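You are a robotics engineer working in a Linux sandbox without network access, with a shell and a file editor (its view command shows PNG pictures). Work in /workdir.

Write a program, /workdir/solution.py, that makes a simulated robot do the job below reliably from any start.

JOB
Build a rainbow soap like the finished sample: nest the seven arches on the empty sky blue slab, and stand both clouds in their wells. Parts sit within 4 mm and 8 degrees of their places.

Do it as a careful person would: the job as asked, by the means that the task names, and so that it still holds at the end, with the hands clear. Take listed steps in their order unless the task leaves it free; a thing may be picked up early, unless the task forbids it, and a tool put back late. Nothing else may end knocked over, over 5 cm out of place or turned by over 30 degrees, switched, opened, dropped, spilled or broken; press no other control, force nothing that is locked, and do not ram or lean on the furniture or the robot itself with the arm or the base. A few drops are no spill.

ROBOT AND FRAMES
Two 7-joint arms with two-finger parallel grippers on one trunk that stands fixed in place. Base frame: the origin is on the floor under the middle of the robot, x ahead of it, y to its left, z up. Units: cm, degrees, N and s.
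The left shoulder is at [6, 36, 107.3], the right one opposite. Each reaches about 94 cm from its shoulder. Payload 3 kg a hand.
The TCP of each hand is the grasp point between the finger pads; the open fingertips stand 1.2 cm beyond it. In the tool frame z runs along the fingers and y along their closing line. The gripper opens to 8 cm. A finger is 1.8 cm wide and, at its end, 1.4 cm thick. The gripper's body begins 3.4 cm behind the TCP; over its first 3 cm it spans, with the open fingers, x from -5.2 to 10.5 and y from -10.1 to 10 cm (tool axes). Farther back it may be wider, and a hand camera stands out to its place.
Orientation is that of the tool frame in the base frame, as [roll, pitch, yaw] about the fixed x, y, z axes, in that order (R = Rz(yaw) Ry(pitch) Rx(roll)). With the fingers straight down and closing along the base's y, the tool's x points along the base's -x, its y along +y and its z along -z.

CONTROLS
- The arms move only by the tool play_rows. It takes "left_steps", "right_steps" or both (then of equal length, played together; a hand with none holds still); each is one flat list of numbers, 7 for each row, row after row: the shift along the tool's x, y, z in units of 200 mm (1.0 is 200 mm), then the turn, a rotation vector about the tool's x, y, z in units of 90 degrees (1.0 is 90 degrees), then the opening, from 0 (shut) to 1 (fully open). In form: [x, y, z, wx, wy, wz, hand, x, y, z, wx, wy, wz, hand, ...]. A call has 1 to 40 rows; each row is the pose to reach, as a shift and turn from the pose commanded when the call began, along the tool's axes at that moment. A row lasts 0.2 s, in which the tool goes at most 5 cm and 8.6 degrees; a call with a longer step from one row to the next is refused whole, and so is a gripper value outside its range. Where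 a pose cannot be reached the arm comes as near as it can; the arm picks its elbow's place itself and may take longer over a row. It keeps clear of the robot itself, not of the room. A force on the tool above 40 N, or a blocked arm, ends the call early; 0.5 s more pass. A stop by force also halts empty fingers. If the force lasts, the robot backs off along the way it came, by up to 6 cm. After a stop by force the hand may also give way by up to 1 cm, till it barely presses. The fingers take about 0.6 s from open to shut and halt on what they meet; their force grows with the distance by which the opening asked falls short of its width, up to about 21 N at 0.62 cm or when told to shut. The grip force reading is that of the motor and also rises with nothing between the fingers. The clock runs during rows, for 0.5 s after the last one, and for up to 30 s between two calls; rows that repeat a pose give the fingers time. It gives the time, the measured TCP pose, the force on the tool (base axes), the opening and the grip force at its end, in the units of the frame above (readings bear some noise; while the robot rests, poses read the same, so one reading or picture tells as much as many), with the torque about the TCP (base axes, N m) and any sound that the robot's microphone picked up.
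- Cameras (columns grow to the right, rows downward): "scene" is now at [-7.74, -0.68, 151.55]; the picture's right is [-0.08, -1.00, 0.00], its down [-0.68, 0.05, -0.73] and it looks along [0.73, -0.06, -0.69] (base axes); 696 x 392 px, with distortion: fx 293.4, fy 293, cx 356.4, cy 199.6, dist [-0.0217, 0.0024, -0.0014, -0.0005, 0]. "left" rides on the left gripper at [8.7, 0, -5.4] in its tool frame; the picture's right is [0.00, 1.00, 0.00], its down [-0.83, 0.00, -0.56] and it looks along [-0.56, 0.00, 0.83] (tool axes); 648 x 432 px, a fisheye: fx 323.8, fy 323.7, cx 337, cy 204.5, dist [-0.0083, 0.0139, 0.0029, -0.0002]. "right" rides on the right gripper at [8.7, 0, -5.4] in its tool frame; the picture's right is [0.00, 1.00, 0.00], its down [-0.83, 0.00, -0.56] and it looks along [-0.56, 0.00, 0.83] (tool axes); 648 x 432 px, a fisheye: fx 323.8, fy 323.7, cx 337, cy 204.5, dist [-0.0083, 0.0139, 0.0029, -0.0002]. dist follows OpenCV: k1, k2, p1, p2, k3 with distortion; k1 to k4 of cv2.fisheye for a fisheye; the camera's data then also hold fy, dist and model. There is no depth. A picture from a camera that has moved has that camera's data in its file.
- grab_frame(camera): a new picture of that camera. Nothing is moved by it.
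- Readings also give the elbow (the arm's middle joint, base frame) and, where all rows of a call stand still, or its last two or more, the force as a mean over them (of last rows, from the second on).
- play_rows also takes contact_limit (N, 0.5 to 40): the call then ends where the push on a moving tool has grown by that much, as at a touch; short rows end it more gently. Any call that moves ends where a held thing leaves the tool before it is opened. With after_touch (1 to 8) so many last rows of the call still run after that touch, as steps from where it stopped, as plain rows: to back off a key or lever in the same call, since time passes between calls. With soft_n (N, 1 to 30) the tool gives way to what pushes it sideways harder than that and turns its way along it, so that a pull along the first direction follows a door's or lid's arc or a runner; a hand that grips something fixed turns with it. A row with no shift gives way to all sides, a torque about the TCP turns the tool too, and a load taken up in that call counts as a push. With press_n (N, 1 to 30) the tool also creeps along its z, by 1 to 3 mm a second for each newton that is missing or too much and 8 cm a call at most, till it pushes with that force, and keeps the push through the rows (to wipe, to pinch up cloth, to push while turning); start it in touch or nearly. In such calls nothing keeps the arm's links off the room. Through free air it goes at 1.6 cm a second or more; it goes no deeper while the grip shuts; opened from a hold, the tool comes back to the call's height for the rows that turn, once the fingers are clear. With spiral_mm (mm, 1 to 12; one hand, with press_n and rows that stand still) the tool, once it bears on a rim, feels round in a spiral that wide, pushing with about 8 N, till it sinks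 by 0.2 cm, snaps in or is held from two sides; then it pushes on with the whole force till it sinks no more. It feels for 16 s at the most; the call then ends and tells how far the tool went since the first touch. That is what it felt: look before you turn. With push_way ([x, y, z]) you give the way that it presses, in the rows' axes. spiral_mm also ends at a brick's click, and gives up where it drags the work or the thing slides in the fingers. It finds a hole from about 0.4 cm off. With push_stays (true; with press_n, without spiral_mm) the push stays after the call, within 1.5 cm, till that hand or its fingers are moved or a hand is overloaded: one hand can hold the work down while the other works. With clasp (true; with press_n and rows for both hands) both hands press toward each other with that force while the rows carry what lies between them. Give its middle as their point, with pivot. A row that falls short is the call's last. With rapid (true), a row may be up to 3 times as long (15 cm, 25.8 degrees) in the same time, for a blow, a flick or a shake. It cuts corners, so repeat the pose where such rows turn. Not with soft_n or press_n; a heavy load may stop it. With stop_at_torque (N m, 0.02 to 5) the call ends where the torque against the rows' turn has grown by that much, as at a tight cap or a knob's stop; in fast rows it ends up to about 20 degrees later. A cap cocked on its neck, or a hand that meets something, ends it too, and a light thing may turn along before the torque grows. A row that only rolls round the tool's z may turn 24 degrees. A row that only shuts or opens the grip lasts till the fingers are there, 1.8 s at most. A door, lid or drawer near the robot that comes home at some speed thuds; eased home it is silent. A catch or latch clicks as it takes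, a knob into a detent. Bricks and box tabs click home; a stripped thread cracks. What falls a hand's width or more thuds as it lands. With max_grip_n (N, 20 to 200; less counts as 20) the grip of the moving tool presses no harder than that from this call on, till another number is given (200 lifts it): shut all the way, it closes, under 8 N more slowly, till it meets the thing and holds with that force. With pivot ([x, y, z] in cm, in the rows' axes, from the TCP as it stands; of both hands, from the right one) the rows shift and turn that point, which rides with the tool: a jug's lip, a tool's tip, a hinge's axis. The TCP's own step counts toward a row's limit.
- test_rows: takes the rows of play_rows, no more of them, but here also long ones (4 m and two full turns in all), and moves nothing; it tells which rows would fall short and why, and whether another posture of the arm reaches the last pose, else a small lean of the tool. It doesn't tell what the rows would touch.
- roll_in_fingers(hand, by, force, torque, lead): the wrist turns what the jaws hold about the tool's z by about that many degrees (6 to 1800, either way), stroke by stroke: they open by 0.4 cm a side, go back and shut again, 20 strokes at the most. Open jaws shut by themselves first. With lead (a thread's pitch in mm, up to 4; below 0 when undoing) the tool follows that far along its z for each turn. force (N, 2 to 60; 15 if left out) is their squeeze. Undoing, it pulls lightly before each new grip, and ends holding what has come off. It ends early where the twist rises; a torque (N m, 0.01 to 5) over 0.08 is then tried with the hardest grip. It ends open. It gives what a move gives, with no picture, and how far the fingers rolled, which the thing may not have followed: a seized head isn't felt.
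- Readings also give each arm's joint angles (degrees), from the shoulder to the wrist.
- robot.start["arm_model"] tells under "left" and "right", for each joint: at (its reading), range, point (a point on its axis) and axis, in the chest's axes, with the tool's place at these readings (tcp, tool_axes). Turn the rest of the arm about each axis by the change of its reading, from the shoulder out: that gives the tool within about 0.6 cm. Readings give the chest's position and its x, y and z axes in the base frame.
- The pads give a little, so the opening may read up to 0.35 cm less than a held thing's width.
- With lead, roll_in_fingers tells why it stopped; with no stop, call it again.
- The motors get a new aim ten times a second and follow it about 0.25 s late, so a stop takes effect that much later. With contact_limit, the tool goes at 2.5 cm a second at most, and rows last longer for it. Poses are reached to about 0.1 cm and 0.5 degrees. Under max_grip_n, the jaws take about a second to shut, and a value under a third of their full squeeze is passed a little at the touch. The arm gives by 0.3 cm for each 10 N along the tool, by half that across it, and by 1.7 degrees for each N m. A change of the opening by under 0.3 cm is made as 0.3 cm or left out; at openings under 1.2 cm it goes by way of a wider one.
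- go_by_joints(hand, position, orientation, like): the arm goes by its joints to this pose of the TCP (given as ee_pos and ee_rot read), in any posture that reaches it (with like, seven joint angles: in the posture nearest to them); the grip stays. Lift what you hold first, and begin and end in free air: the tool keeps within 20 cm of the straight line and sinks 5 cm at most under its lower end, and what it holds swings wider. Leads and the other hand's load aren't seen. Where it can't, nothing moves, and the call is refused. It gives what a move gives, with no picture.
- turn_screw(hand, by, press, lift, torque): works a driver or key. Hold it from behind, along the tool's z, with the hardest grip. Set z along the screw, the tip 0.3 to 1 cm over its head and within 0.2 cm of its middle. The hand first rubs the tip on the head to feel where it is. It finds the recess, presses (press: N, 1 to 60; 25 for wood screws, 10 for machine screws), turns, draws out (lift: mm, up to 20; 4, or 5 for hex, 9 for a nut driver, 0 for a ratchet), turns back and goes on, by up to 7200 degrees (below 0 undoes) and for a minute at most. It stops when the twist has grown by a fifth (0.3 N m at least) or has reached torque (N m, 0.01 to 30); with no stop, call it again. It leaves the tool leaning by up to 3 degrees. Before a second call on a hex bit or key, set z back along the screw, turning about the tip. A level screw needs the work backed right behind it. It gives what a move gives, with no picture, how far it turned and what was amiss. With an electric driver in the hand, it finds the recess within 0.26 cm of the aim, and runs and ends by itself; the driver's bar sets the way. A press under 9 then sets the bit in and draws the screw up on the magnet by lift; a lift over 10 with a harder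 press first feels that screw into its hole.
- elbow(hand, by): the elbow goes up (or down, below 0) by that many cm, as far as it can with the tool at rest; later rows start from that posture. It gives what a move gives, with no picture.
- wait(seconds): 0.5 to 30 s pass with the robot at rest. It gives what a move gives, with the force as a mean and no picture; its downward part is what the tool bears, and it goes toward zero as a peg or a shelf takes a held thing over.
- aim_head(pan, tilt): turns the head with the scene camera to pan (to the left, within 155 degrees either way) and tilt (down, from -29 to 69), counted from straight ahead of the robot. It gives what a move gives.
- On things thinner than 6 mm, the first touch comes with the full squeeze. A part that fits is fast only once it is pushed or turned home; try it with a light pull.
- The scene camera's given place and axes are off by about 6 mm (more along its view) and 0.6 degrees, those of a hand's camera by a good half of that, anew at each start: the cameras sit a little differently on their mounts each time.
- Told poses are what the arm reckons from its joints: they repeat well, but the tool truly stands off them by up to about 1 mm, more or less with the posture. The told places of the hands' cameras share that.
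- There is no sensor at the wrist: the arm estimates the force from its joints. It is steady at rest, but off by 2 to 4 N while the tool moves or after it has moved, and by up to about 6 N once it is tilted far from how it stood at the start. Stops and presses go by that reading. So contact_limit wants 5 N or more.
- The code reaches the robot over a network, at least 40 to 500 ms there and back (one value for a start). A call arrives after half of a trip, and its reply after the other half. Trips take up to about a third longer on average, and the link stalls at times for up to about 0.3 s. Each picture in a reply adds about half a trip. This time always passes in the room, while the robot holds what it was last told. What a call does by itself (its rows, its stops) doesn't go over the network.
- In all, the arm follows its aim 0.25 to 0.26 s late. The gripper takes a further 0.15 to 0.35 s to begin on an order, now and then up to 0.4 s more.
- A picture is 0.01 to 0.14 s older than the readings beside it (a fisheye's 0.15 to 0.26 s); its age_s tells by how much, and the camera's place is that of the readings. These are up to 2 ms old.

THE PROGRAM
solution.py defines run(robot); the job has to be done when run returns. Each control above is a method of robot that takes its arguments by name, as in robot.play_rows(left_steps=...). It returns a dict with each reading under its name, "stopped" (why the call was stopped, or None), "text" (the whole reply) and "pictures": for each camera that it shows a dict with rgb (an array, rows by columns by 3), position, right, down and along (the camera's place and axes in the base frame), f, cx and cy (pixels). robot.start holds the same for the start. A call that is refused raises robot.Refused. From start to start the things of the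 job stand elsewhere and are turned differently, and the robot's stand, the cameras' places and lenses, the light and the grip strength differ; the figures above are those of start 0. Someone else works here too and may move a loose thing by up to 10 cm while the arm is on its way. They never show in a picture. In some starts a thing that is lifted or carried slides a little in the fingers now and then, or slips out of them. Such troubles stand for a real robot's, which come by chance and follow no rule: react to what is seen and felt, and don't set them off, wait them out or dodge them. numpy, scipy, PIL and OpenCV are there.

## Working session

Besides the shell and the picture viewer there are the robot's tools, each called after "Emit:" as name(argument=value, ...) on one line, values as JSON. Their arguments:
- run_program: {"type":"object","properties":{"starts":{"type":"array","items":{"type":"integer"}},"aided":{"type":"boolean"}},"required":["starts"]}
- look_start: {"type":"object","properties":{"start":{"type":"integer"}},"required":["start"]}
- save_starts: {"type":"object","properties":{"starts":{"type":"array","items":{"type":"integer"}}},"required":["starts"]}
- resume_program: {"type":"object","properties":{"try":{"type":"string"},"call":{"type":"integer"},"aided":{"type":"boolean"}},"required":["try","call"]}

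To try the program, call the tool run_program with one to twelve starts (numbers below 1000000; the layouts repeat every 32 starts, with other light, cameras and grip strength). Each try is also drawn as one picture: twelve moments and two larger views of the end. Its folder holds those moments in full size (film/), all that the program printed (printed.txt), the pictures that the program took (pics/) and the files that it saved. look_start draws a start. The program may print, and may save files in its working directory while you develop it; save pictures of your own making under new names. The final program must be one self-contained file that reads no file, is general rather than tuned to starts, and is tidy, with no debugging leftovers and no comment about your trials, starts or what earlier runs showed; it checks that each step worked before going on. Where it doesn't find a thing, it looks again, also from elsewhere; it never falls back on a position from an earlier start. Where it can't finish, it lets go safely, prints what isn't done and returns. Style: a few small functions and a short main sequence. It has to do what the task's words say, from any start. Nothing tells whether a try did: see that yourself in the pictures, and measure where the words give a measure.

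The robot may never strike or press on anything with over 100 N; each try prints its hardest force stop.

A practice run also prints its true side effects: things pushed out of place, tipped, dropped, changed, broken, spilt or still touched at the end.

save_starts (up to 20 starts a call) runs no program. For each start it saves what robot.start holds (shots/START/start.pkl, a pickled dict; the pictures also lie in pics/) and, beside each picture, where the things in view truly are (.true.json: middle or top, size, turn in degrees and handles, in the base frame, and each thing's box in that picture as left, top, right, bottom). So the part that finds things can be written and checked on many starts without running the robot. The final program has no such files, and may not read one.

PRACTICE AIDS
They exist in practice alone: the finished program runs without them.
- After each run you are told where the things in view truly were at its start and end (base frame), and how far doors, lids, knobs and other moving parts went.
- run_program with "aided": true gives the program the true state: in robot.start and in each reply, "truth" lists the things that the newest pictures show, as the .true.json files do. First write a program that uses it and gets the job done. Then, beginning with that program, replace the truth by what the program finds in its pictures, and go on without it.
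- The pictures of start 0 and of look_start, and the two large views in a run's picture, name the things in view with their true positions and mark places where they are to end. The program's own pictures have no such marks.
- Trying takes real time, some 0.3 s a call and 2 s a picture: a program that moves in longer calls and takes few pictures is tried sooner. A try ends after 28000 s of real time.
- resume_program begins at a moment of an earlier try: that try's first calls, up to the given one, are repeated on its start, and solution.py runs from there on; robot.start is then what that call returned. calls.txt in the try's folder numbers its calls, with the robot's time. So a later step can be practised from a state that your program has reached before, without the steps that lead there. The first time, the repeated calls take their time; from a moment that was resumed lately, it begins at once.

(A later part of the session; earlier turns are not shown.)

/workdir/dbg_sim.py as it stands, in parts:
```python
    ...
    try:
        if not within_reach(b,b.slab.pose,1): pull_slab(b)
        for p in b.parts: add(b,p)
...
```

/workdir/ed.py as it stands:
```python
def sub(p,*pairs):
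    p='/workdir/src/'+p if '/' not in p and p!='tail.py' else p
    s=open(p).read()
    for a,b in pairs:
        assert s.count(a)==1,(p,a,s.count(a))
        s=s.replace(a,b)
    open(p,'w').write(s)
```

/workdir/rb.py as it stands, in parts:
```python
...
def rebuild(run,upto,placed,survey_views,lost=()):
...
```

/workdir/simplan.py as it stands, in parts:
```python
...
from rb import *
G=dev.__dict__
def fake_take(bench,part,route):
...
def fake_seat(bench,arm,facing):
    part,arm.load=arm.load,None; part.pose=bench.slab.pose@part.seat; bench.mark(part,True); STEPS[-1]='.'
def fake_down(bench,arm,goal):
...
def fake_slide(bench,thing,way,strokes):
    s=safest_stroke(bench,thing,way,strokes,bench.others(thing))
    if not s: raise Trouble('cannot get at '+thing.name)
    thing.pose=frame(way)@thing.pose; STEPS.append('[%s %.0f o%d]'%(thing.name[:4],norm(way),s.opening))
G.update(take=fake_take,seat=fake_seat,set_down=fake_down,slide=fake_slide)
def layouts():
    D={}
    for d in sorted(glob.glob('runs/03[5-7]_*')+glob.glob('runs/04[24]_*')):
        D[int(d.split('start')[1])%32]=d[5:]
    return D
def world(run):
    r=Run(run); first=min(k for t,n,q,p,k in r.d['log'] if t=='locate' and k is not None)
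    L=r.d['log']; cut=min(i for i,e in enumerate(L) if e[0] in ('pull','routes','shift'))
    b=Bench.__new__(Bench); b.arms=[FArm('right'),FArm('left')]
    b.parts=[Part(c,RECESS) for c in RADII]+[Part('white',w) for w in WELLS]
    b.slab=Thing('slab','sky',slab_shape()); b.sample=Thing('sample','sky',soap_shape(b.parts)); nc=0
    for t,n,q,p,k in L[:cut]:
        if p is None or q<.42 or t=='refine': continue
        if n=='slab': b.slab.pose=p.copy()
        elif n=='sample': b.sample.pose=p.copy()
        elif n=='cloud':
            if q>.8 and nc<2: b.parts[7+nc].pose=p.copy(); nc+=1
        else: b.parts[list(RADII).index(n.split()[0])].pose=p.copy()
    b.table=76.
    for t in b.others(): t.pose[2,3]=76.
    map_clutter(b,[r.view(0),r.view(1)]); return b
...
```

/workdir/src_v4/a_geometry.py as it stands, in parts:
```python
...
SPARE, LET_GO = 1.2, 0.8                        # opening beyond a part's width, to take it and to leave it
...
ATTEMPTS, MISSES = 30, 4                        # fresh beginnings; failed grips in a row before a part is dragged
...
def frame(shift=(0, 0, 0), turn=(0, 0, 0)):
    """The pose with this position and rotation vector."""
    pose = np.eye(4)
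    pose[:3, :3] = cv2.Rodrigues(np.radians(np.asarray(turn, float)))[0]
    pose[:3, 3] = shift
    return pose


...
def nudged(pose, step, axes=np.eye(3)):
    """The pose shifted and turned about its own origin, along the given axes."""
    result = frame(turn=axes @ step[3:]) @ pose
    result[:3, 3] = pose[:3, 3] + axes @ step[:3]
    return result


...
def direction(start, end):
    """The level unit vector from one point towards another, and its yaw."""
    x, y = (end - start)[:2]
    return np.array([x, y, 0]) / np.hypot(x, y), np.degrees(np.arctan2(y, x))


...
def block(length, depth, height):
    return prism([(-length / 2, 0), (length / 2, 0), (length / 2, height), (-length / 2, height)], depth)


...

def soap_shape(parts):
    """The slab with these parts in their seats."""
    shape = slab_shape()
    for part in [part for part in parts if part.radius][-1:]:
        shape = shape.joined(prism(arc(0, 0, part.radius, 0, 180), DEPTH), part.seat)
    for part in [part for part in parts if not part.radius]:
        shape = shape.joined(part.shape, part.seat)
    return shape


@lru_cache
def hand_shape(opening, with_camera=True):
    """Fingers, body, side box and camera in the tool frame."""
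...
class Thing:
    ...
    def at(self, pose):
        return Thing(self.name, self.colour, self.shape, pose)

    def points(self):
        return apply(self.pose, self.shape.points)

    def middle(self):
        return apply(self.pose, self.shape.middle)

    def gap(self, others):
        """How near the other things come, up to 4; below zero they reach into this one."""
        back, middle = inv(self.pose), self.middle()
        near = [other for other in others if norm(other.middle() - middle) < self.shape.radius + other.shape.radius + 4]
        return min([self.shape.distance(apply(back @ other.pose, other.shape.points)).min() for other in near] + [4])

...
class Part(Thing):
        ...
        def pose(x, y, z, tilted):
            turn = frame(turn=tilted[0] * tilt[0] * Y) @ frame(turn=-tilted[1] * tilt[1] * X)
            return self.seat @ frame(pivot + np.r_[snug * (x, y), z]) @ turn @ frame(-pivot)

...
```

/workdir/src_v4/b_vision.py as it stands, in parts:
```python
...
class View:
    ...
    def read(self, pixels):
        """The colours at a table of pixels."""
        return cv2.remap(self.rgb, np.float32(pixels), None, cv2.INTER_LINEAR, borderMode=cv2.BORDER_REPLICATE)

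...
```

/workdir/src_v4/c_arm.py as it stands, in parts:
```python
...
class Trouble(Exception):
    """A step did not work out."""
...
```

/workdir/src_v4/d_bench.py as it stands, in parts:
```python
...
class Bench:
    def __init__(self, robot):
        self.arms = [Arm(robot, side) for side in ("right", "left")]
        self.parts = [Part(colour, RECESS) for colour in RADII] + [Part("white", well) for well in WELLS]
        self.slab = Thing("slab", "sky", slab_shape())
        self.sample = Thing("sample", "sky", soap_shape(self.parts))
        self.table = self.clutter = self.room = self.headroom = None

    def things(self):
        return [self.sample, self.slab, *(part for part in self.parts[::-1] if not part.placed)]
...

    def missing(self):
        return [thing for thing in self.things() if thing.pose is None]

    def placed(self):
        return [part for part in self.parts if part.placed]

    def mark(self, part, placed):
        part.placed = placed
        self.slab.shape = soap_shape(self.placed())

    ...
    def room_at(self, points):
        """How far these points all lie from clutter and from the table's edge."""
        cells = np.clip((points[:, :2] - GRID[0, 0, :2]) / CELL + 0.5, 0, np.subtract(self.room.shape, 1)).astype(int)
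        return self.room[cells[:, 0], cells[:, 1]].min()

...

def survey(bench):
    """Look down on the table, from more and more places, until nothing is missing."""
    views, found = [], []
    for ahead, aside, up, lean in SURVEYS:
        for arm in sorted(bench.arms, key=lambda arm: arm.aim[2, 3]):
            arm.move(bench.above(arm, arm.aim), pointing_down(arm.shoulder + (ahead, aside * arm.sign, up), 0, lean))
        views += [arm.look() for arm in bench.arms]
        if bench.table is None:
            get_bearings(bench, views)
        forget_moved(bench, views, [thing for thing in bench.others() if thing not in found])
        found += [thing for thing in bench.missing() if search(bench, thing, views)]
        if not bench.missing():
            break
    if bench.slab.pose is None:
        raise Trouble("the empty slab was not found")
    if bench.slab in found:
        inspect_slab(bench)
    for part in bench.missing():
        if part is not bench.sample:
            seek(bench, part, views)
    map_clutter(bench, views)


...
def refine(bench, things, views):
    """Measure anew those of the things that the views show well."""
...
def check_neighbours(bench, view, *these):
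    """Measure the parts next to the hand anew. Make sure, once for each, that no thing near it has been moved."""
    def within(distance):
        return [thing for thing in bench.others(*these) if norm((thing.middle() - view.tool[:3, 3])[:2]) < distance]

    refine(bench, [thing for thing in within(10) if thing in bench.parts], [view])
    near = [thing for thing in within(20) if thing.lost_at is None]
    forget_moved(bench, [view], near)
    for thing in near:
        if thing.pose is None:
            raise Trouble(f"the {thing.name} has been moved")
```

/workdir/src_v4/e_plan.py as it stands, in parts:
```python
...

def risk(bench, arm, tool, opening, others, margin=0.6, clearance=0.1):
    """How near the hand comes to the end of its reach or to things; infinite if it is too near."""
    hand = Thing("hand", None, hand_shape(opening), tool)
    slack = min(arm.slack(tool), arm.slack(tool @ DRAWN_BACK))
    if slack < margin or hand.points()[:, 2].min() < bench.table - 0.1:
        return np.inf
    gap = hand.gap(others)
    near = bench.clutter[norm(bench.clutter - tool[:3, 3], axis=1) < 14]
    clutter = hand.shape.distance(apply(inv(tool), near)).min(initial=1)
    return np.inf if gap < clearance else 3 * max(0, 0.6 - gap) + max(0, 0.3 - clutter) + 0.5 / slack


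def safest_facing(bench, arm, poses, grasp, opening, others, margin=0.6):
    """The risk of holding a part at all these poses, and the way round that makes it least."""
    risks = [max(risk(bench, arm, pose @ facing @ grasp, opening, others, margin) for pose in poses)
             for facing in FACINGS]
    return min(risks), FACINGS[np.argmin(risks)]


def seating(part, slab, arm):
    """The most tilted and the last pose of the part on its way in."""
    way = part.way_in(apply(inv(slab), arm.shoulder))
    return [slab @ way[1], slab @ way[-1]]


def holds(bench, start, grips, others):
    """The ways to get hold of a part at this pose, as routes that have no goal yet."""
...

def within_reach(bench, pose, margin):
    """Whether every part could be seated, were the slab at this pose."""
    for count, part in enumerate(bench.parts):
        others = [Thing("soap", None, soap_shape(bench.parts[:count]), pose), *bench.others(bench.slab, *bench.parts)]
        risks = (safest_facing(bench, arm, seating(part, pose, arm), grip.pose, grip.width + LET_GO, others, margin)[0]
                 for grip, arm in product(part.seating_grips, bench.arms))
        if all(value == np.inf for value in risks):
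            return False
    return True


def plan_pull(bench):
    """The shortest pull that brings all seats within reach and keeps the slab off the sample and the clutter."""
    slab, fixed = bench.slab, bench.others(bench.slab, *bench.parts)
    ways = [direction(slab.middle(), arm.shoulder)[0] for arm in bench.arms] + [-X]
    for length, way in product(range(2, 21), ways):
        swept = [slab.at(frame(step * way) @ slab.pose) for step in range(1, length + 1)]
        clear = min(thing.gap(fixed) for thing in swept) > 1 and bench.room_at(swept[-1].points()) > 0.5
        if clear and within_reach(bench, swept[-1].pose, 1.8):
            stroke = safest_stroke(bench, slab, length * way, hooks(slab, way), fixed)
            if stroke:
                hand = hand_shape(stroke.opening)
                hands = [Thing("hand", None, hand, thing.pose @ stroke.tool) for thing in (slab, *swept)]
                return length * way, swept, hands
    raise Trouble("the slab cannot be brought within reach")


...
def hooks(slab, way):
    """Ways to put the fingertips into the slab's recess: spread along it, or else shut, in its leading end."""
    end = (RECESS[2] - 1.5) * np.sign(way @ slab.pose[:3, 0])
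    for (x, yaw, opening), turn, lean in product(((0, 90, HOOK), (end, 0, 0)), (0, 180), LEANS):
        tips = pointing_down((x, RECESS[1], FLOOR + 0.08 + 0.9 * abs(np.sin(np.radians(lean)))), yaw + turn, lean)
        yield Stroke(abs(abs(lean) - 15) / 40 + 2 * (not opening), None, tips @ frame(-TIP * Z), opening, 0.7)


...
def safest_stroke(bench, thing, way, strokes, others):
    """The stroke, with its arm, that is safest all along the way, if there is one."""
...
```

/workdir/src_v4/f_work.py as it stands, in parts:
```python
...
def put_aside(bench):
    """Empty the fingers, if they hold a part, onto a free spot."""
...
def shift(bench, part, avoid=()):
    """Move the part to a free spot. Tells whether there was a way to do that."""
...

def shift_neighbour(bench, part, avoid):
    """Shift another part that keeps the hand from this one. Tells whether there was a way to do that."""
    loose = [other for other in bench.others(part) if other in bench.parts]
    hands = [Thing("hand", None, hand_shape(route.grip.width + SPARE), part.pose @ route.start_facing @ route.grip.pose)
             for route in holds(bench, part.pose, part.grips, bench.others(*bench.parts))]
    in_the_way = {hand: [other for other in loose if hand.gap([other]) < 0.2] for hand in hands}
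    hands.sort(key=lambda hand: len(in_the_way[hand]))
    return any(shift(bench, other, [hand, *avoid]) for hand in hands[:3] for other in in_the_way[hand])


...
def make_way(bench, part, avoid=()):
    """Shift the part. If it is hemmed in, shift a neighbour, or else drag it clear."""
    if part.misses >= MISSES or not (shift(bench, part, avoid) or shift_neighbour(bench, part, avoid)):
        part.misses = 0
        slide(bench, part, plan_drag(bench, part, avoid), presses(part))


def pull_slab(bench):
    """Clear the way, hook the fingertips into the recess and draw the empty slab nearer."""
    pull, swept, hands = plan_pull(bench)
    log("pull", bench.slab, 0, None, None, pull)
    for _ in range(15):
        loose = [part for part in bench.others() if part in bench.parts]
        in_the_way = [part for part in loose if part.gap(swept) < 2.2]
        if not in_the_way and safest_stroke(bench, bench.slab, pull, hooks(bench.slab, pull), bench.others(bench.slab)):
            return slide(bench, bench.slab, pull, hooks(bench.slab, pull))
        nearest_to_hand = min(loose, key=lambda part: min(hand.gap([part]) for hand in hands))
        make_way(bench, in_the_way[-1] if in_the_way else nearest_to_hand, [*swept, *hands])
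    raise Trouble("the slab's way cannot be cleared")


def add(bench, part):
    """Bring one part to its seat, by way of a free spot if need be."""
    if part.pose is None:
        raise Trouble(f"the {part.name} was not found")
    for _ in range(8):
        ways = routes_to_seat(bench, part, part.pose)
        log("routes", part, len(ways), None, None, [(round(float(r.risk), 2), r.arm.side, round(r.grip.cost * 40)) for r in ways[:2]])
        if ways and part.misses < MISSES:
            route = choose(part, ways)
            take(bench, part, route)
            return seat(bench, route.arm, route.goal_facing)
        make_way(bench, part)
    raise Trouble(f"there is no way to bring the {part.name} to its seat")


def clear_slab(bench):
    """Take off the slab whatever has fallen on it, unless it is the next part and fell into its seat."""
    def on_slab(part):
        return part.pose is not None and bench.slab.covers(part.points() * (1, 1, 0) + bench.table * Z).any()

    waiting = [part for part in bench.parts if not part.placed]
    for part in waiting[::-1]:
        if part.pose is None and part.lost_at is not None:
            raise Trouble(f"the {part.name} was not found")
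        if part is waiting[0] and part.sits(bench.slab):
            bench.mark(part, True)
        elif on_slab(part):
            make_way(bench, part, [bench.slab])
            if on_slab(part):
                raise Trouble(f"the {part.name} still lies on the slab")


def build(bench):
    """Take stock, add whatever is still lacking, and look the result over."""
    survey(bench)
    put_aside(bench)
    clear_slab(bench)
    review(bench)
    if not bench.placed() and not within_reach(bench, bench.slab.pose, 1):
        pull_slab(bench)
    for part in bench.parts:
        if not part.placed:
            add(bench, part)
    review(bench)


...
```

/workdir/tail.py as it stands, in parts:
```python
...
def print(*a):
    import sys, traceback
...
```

```bash
cd /workdir && python3 - <<'E'
from ed import sub
sub('a_geometry.py',
('''def soap_shape(parts):''','''@lru_cache
def soap_shape(*parts):'''))
sub('d_bench.py',
('soap_shape(self.parts))','soap_shape(*self.parts))'),
('soap_shape(self.placed())','soap_shape(*self.placed())'),
('''        self.table = self.clutter = self.room = self.headroom = None
''','''        self.table = self.clutter = self.room = self.headroom = None
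        self.leeway = 0                         # taken off the safety margins while a seat cannot be reached else
'''),
('''    def missing(self):''','''    def loose(self, *these):
        return self.others(self.sample, self.slab, *these)

    def missing(self):'''))
sub('e_plan.py',
('''    if slack < margin or hand''','''    if slack < margin - bench.leeway or hand'''),
('''    return np.inf if gap < clearance else 3 * max(0, 0.6 - gap) + max(0, 0.3 - clutter) + 0.5 / slack
''','''    if gap < clearance - bench.leeway:
        return np.inf
    return 3 * max(0, 0.6 - gap) + max(0, 0.3 - clutter) + 0.5 / max(slack, 0.1)
'''),
('''def within_reach(bench, pose, margin):
    """Whether every part could be seated, were the slab at this pose."""
    for count, part in enumerate(bench.parts):
        others = [Thing("soap", None, soap_shape(bench.parts[:count]), pose), *bench.others(bench.slab, *bench.parts)]
        risks = (safest_facing(bench, arm, seating(part, pose, arm), grip.pose, grip.width + LET_GO, others, margin)[0]
                 for grip, arm in product(part.seating_grips, bench.arms))
        if all(value == np.inf for value in risks):
            return False
    return True
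''','''def hands_at_seat(bench, part, slab, others, margin=0.6):
    """The hand as it would stand in each safe way to seat the part, were the slab at this pose."""
    for grip, arm in product(part.seating_grips, bench.arms):
        opening = grip.width + LET_GO
        value, facing = safest_facing(bench, arm, seating(part, slab, arm), grip.pose, opening, others, margin)
        if value < np.inf:
            yield from (hand_at(pose @ facing @ grip.pose, opening) for pose in seating(part, slab, arm)[:1])


def within_reach(bench, slab, margin):
    """Whether every part could be seated, were the slab at this pose, or a little nearer to the sample."""
    fixed = [thing.at(frame(0.4 * margin * way) @ thing.pose)
             for thing, way in product(bench.others(bench.slab, *bench.parts), (X, Y, -X, -Y))]
    soaps = [Thing("soap", None, soap_shape(*bench.parts[:count]), slab) for count in range(len(bench.parts))]
    steps = list(zip(bench.parts, soaps))[::-1]
    return all(any(hands_at_seat(bench, part, slab, [soap, *fixed], margin)) for part, soap in steps)
'''),
('''    ways = [direction(slab.middle(), arm.shoulder)[0] for arm in bench.arms] + [-X]
    for length, way in product(range(2, 21), ways):
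        swept = [slab.at(frame(step * way) @ slab.pose) for step in range(1, length + 1)]
        clear = min(thing.gap(fixed) for thing in swept) > 1 and bench.room_at(swept[-1].points()) > 0.5
        if clear and within_reach(bench, swept[-1].pose, 1.8):
            stroke = safest_stroke(bench, slab, length * way, hooks(slab, way), fixed)
            if stroke:
                hand = hand_shape(stroke.opening)
                hands = [Thing("hand", None, hand, thing.pose @ stroke.tool) for thing in (slab, *swept)]
                return length * way, swept, hands
    raise Trouble("the slab cannot be brought within reach")
''','''    ways = [frame(turn=yaw * Z)[:3, 0] for yaw in (180, 200, 160, 220, 140)]
    for margin, length, way in product((1.8, 1), range(2, 21), ways):
        swept = [slab.at(frame(step * way) @ slab.pose) for step in range(1, length + 1)]
        clear = bench.room_at(swept[-1].points()) > 0.5 and min(thing.gap(fixed) for thing in swept) > 1
        if clear and within_reach(bench, swept[-1].pose, margin):
            stroke = safest_stroke(bench, slab, length * way, hooks(slab, way), fixed)
            if stroke:
                hands = [hand_at(thing.pose @ stroke.tool, stroke.opening) for thing in (slab, *swept)]
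                return length * way, swept, hands
    return None
'''),
('''    hand = Thing("hand", None, hand_shape(opening), tool)
''','''    hand = hand_at(tool, opening)
'''),
('''def risk(bench''','''def hand_at(tool, opening):
    return Thing("hand", None, hand_shape(opening), tool)


def risk(bench'''),
('''            yield from (hand_at(pose @ facing @ grip.pose, opening) for pose in seating(part, slab, arm)[:1])
''','''            yield hand_at(slab @ part.seat @ facing @ grip.pose, opening)
'''))
sub('f_work.py',
('''def shift_neighbour(bench, part, avoid):
    """Shift another part that keeps the hand from this one. Tells whether there was a way to do that."""
    loose = [other for other in bench.others(part) if other in bench.parts]
    hands = [Thing("hand", None, hand_shape(route.grip.width + SPARE), part.pose @ route.start_facing @ route.grip.pose)
             for route in holds(bench, part.pose, part.grips, bench.others(*bench.parts))]
    in_the_way = {hand: [other for other in loose if hand.gap([other]) < 0.2] for hand in hands}
    hands.sort(key=lambda hand: len(in_the_way[hand]))
    return any(shift(bench, other, [hand, *avoid]) for hand in hands[:3] for other in in_the_way[hand])
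''','''def shift_neighbour(bench, part, hands, avoid=()):
    """Shift another part that is in the way of one of these hands. Tells whether there was a way to do that."""
    in_the_way = {hand: [other for other in bench.loose(part) if hand.gap([other]) < 0.5] for hand in hands}
    hands = sorted(in_the_way, key=lambda hand: len(in_the_way[hand]))
    return any(shift(bench, other, [hand, *avoid]) for hand in hands[:3] for other in in_the_way[hand])
'''),
('''    if part.misses >= MISSES or not (shift(bench, part, avoid) or shift_neighbour(bench, part, avoid)):
''','''    hands = [hand_at(part.pose @ route.start_facing @ route.grip.pose, route.grip.width + SPARE)
             for route in holds(bench, part.pose, part.grips, bench.others(*bench.parts))]
    if part.misses >= MISSES or not (shift(bench, part, avoid) or shift_neighbour(bench, part, hands, avoid)):
'''),
('''def pull_slab(bench):
    """Clear the way, hook the fingertips into the recess and draw the empty slab nearer."""
    pull, swept, hands = plan_pull(bench)
''','''def pull_slab(bench, pull, swept, hands):
    """Clear the way, hook the fingertips into the recess and draw the empty slab nearer."""
'''),
('''        loose = [part for part in bench.others() if part in bench.parts]
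        in_the_way = [part for part in loose if part.gap(swept) < 2.2]
''','''        in_the_way = [part for part in bench.loose() if part.gap(swept) < 2.2]
'''),
('min(loose, key=lambda part: min(hand','min(bench.loose(), key=lambda part: min(hand'),
('''def add(bench, part):''','''def bring_within_reach(bench):
    """Pull the empty slab until the hands can get at all its seats, as far as that can be done."""
    for _ in range(3):
        plan = not bench.placed() and not within_reach(bench, bench.slab.pose, 1) and plan_pull(bench)
        if not plan:
            return
        pull_slab(bench, *plan)


def free_seat(bench, part):
    """Make sure that a hand can get at the part's seat, by shifting other parts or else with smaller margins."""
    for bench.leeway in np.arange(0, 0.55, 0.1):
        hands = list(hands_at_seat(bench, part, bench.slab.pose, bench.others(*bench.parts)))
        for _ in bench.parts:
            if any(hands_at_seat(bench, part, bench.slab.pose, bench.others(part))):
                return
            if not shift_neighbour(bench, part, hands):
                break
    raise Trouble(f"no hand can get at the seat of the {part.name}")


def add(bench, part):'''),
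('''    for _ in range(8):
        ways = routes_to_seat''','''    for _ in range(8):
        free_seat(bench, part)
        ways = routes_to_seat'''),
('''def clear_slab(bench):''','''def uncover(bench, part):
    """Shift the part that stands nearest to where a lost one was last, as it may hide it."""
    place = Thing("place", None, block(10, 10, 3), frame((*part.lost_at[:2], bench.table)))
    near = [other for other in bench.loose() if place.gap([other]) < 0]
    if near:
        make_way(bench, min(near, key=lambda other: norm(other.middle() - part.lost_at)), [place])


def clear_slab(bench):'''),
('''        if part.pose is None and part.lost_at is not None:
''','''        if part.pose is None and part.lost_at is not None:
            uncover(bench, part)
'''),
('''    if not bench.placed() and not within_reach(bench, bench.slab.pose, 1):
        pull_slab(bench)
''','''    bring_within_reach(bench)
'''),
('''    survey(bench)
    put_aside(bench)
''','''    survey(bench)
    put_aside(bench)
    bench.leeway = 0
'''))
sub('d_bench.py',('''    refine(bench, [thing for thing in within(10) if thing in bench.parts], [view])''','''    refine(bench, [thing for thing in within(10) if thing in bench.parts], [view])'''))
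E
sed -i 's/soap_shape(b.parts)/soap_shape(*b.parts)/; s/b=Bench.__new__(Bench)/b=Bench.__new__(Bench); b.leeway=0/' *.py
sed -i 's/if not within_reach(b,b.slab.pose,1): pull_slab(b)/bring_within_reach(b)/' simplan.py dbg_sim.py
python3 - <<'E'
s=open('/workdir/simplan.py').read()
s=s.replace("bench.mark(part,True); STEPS[-1]='.'","bench.mark(part,True); STEPS[-1]='.' if not bench.leeway else '(%.1f)'%bench.leeway")
s=s.replace("    thing.pose=frame(way)@thing.pose;","    thing.pose=nudged(frame(way)@thing.pose,NOISE*np.random.normal(size=6)*(.3,.3,0,0,0,1.5));")
s=s.replace("G=dev.__dict__","G=dev.__dict__; NOISE=1")
s=s.replace("if p is None or q<.42 or t=='refine': continue","if p is None or q<.42 or (t=='refine' and n!='sample'): continue")
s=s.replace("glob.glob('runs/04[24]_*')","glob.glob('runs/04[24]_*')+glob.glob('runs/051_*')")
open('/workdir/simplan.py','w').write(s)
E
./mk.sh; grep -n "place.gap" -B3 -A3 src/f_work.py | head -20; (timeout 570 python3 simplan.py "list(range(0,32,2))" "[0]" > o1.txt & timeout 570 python3 simplan.py "list(range(1,32,2))" "[0]" > o2.txt; wait); cat o1.txt o2.txt | cut -c1-170
```

```text
224-def uncover(bench, part):
225-    """Shift the part that stands nearest to where a lost one was last, as it may hide it."""
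226-    place = Thing("place", None, block(10, 10, 3), frame((*part.lost_at[:2], bench.table)))
227:    near = [other for other in bench.loose() if place.gap([other]) < 0]
228-    if near:
229-        make_way(bench, min(near, key=lambda other: norm(other.middle() - part.lost_at)), [place])
230-
0 0 [80. -1.] -93 bw[slab 3 o7]..t....... ok 23
0 2 [ 79. -10.] -78 ......... ok 7
0 4 [75.  5.] -88 ......... ok 7
0 6 [79. -4.] 91 ptyow[slab 13 o7]......... ok 73
0 8 [ 79. -10.] -180 bww[slab 5 o7]......... ok 26
0 10 [ 74. -10.] -101 ......... ok 6
0 12 [73. -7.] -83 ......... ok 12
0 14 [ 75. -11.] -87 ......... ok 10
0 16 [75. -3.] -87 ......... ok 8
0 18 [ 75. -16.] -93 p......... ok 12
0 20 [80. -0.] -83 w[slab 3 o7]......... ok 21
0 22 [80.  3.] -82 bw[slab 2 o7]..t....... ok 18
0 24 [79.  1.] -99 tw[slab 3 o7]......... ok 25
0 26 [79. -5.] -87 bw[slab 2 o7]......... ok 15
0 28 [80.  2.] -85 bw[slab 3 o7]p.b........ ok 36
0 30 [78.  6.] -91 p......... ok 19
0 1 [79. -3.] -89 ptw[slab 2 o7]......... ok 13
0 3 [ 79. -14.] -90 ......... ok 7
0 5 [79. -9.] -85 ......... ok 7
0 7 [ 84. -14.] -96 p[slab 2 o7]......r... ok 8
0 9 [ 74. -10.] -146 ......... ok 9
0 11 [75. -2.] -88 ......... ok 8
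0 13 [85. -9.] -87 bww[slab 6 o7].b.....r... ok 62
0 15 [70.  1.] -93 ......... ok 10
0 17 [69. -7.] -93 ......... ok 8
0 19 [75. -8.] -86 ......... ok 10
0 21 [84. -1.] -88 btow[slab 8 o7]......... ok 40
0 23 [79. -3.] -98 b[slab 2 o7]......... ok 13
0 25 [ 85. -16.] -87 bww[slab 4 o7].b........ ok 21
0 27 [75.  7.] -92 ......... ok 8
0 29 [84. -4.] -89 tw[slab 6 o7]......... ok 22
0 31 [83.  8.] -173 bg[slab 9 o0]........w. ok 29
```

```bash
cd /workdir && python3 - <<'E'
from ed import sub
sub('f_work.py',
('''    for bench.leeway in np.arange(0, 0.55, 0.1):
        hands''','''    for leeway in np.arange(0, 0.55, 0.1):
        bench.leeway = leeway
        hands'''),
('''    survey(bench)
    put_aside(bench)
    bench.leeway = 0
''','''    bench.leeway = 0
    survey(bench)
    put_aside(bench)
'''))
E
./mk.sh; cat > dbg3.py <<'E'
from simplan import *
import simplan
r,b,views=rebuild('052_start159',241,7,[0,1]); simplan.STEPS=[]
b.parts[7].pose=frame((64.12,13.33,b.table),-161*Z); b.parts[8].pose=frame((77.1,-2.2,b.table),-72*Z)
b.sample.pose=frame((80.02,21.15,76.02),-95.7*Z)
t0=time.time()
for p in b.parts[7:]: add(b,p)
print(simplan.STEPS,time.time()-t0)
E
python3 dbg3.py; (timeout 1700 python3 simplan.py "[]" "[2,4,6]" > o1.txt & timeout 1700 python3 simplan.py "[]" "[1,3]" > o2.txt; wait); cat o1.txt o2.txt | awk '/FAIL|\(0|\[[a-r][a-z]+ [0-9]|slab.*slab/' | cut -c1-170; cat o1.txt o2.txt | wc -l
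```

```text
['(0.2)', 'w', '.'] 3.4328951835632324
Still running in the background as job /tmp/bash_jobs.1000/d2f07ca2ebdd (pid 11009).
```

```bash
cd /workdir; ls /tmp/bash_jobs.1000/d2f07ca2ebdd; cat o1.txt o2.txt | awk '/FAIL|\(0|\[[a-r][a-z]+ [0-9]|slab.*slab/' | cut -c1-170; wc -l o1.txt o2.txt
```

```text
pid
stderr
stdout
waiter
1 13 [84. -9.] 109 ttttttttttttttt FAIL Trouble("the slab's way cannot be cleared") 97
1 30 [78.  6.] -161 go[slab 2 o7].....[oran 4 o0]ro...w. ok 29
  80 o1.txt
  48 o2.txt
 128 total
```

```bash
cd /workdir && sleep 420; cat o1.txt o2.txt | awk '/FAIL|\(0|\[[a-r][a-z]+ [0-9]|slab.*slab/' | cut -c1-170; wc -l o1.txt o2.txt; ls /tmp/bash_jobs.1000/d2f07ca2ebdd
```

```text
1 13 [84. -9.] 109 ttttttttttttttt FAIL Trouble("the slab's way cannot be cleared") 97
1 30 [78.  6.] -161 go[slab 2 o7].....[oran 4 o0]ro...w. ok 29
  87 o1.txt
  52 o2.txt
 139 total
pid
rc
stderr
stdout
waiter
```

```bash
cd /workdir && python3 - <<'E'
from ed import sub
sub('f_work.py',("if part.gap(swept) < 2.2]","if part.gap(swept) < (1 if part.tries else 2.2)]"))
E
./mk.sh; (timeout 550 python3 simplan.py "[13]" "[1]" > o1.txt & timeout 550 python3 simplan.py "[7]" "[3]" > o2.txt; wait); cat o1.txt o2.txt | cut -c1-170
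```

```text
1 13 [84. -9.] 109 tyoww[slab 19 o7]........w. ok 48
3 7 [ 85. -15.] 127 ptyo[slab 15 o7].......w.. ok 36
```

```bash
cd /workdir && cat mkresume.sh exp_resume.py; grep -v 'refine' runs/052_start141/log.txt | awk '$1>=495 && $1<=725' | cut -c1-170; awk '$2>505 && $2<520' runs/052_start141/calls.txt
```

```text
#!/bin/bash
cd /workdir; (cat src/*.py tail.py; echo "RUN, VIEW, PLACED, LOST = $1"; cat exp_resume.py) > solution.py

# ================= development only: resume with the state of an earlier try
def _resume(robot):
    d = _pickle.load(open(f'/workdir/runs/{RUN}/log.pkl', 'rb'))
    pics = {}
    for s in ('left', 'right'):
        r = robot.grab_frame(camera=s); pics[s] = r['pictures'][s]
    robot.start = {**robot.start, **r, 'pictures': pics, 'chest position': [0, -0.03, 107.29]}
    bench = Bench(robot)
    for arm in bench.arms:
        v = [v for v in d['views'][:VIEW + 1] if v['side'] == arm.side][-1]
        arm.mount, arm.balance, arm.opening = v['mount'], v['balance'], arm.width
    bench.slab.pose = [p for t, n, q, p, k in d['log'] if n == 'slab' and k is not None and k <= VIEW and p is not None][-1]
    bench.sample.pose = [p for t, n, q, p, k in d['log'] if n == 'sample'][0]
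    bench.table = bench.slab.pose[2, 3]
    for p in bench.parts[:PLACED]: bench.mark(p, True)
    for k, at in LOST.items(): bench.parts[k].lost_at = np.array(at)
    for _ in range(4):
        try:
            build(bench); break
        except Exception as t: print(f'Trouble: {t}')
    leave(bench)
_run = _resume
  496 locate slab q0.98 [79.12 -10.39 75.96] -87.3 err [0.02 0.01 -0.04] -0.3 tilt 0 v73
  496 verify green arch q0.97 [80.37 -10.37 77.31] -87.2 err [-0.03 0.03 -0.10] -0.2 tilt 0 [0.04 0.06 -0.03 -0.07 -0.00 0.13] v73
  496 routes yellow arch q11.00 [(1.24, 'right', 0), (1.36, 'right', 8)]
  501 locate yellow arch q0.94 [69.99 -27.53 75.96] 93.8 err [-0.01 -0.03 -0.02] -0.2 tilt 0 v74
  504 locate yellow arch q0.98 [69.98 -27.49 75.96] 93.9 err [-0.02 0.01 -0.02] -0.1 tilt 0 v75
  509 taken yellow arch q0.00 [69.93 -27.50 75.96] 93.9 err [-0.07 0.00 -0.02] -0.1 tilt 0 ('right', 3.35)
  511 ##    STOP stopped in row 8 (right hand): the held thing left the tool; the commanded  [-0.70 0.20 -1.20]
  511 ## Trouble: the yellow arch slipped out of the fingers.
  519 share cloud q0.03 (1.95,) v76
  574 seek cloud q0.35 [95.13 -20.89 79.85] -172.2 err [21.90 -2.88 1.17] -82.2 tilt 0 (0.55,) v83
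  616 seek cloud q0.25 [72.85 -18.38 77.96] 94.1 err [0.05 -1.70 0.56] 4.1 tilt 0 (0.0,) v86
  637 seek cloud q0.40 [95.68 -16.31 76.91] 75.2 err [22.77 1.95 0.81] -14.8 tilt 0 (0.29,) v89
  678 seek cloud q0.37 [95.48 -17.33 78.55] -160.3 err [22.34 1.92 1.52] -70.3 tilt 0 (0.28,) v92
  721 seek yellow arch q0.66 [73.13 -18.71 75.96] 100.0 err [0.03 -0.01 -0.02] 0.0 tilt 0 (0.68,) v95
  721 ## Trouble: the cloud was not found.
223 506.5 s play_rows
224 508.6 s play_rows
225 510.8 s play_rows
226 514.9 s play_rows
227 518.6 s play_rows
228 518.8 s grab_frame
229 519.0 s grab_frame
```

```bash
cd /workdir && sed -i 's/for _ in range(4):/for _ in range(8):/' exp_resume.py && ./mkresume.sh "'052_start141', 75, 4, {4:(72,-20,83), 7:(72.9,-18,77.3)}"; tail -3 solution.py
```

```text
        except Exception as t: print(f'Trouble: {t}')
    leave(bench)
_run = _resume
```

Emit:
resume_program(try="052_start141", call=225, aided=true)

```text
start 141: the program ran to its end; ended at 1077 s after 185 calls; force stops 0; side effects: none; picture: runs/053_start141/film.png
truly, at the start (base frame, cm): sky blue soap slab middle [85.2, -8.7, 77.1], turned -87.0 degrees; purple soap arch middle [84.5, -28.0, 76.7], turned 35.0 degrees; blue soap arch middle [76.2, 1.1, 77.0], turned -90.0 degrees; teal soap arch middle [76.6, -25.8, 77.4], turned -133.0 degrees; green soap arch middle [68.7, 4.0, 77.7], turned -52.0 degrees; yellow soap arch middle [70.0, -27.5, 78.0], turned -86.0 degrees; orange soap arch middle [67.4, -13.1, 78.4], turned -83.0 degrees; red soap arch middle [70.4, 21.0, 78.7], turned -78.0 degrees; soap cloud middle [77.4, -13.9, 77.3], turned -117.0 degrees; soap cloud middle [74.2, -7.5, 77.3], turned 131.0 degrees; sample sign middle [77.2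, 10.1, 77.1], turned -101.0 degrees; finished rainbow soap middle [84.8, 7.2, 79.4], turned -90.0 degrees
truly, at the end (base frame, cm): sky blue soap slab middle [78.3, -10.6, 77.1], turned -87.0 degrees; blue soap arch middle [79.5, -10.6, 78.4], turned -87.0 degrees; teal soap arch middle [79.5, -10.6, 78.8], turned -87.0 degrees; green soap arch middle [79.5, -10.6, 79.1], turned -87.0 degrees; yellow soap arch middle [79.5, -10.6, 79.4], turned -87.0 degrees; orange soap arch middle [79.5, -10.5, 79.8], turned -87.0 degrees; red soap arch middle [79.5, -10.5, 80.1], turned -87.0 degrees; soap cloud middle [76.0, -7.1, 78.7], turned -87.0 degrees; soap cloud middle [76.3, -14.4, 78.7], turned 93.0 degrees
776 Trouble: the cloud was not found
1077 cpu 247 elbow 107.01 [2, -31, -7, 145, -4, 65, -3, 5, -31, -10, 145, -6, 65, -1]
```

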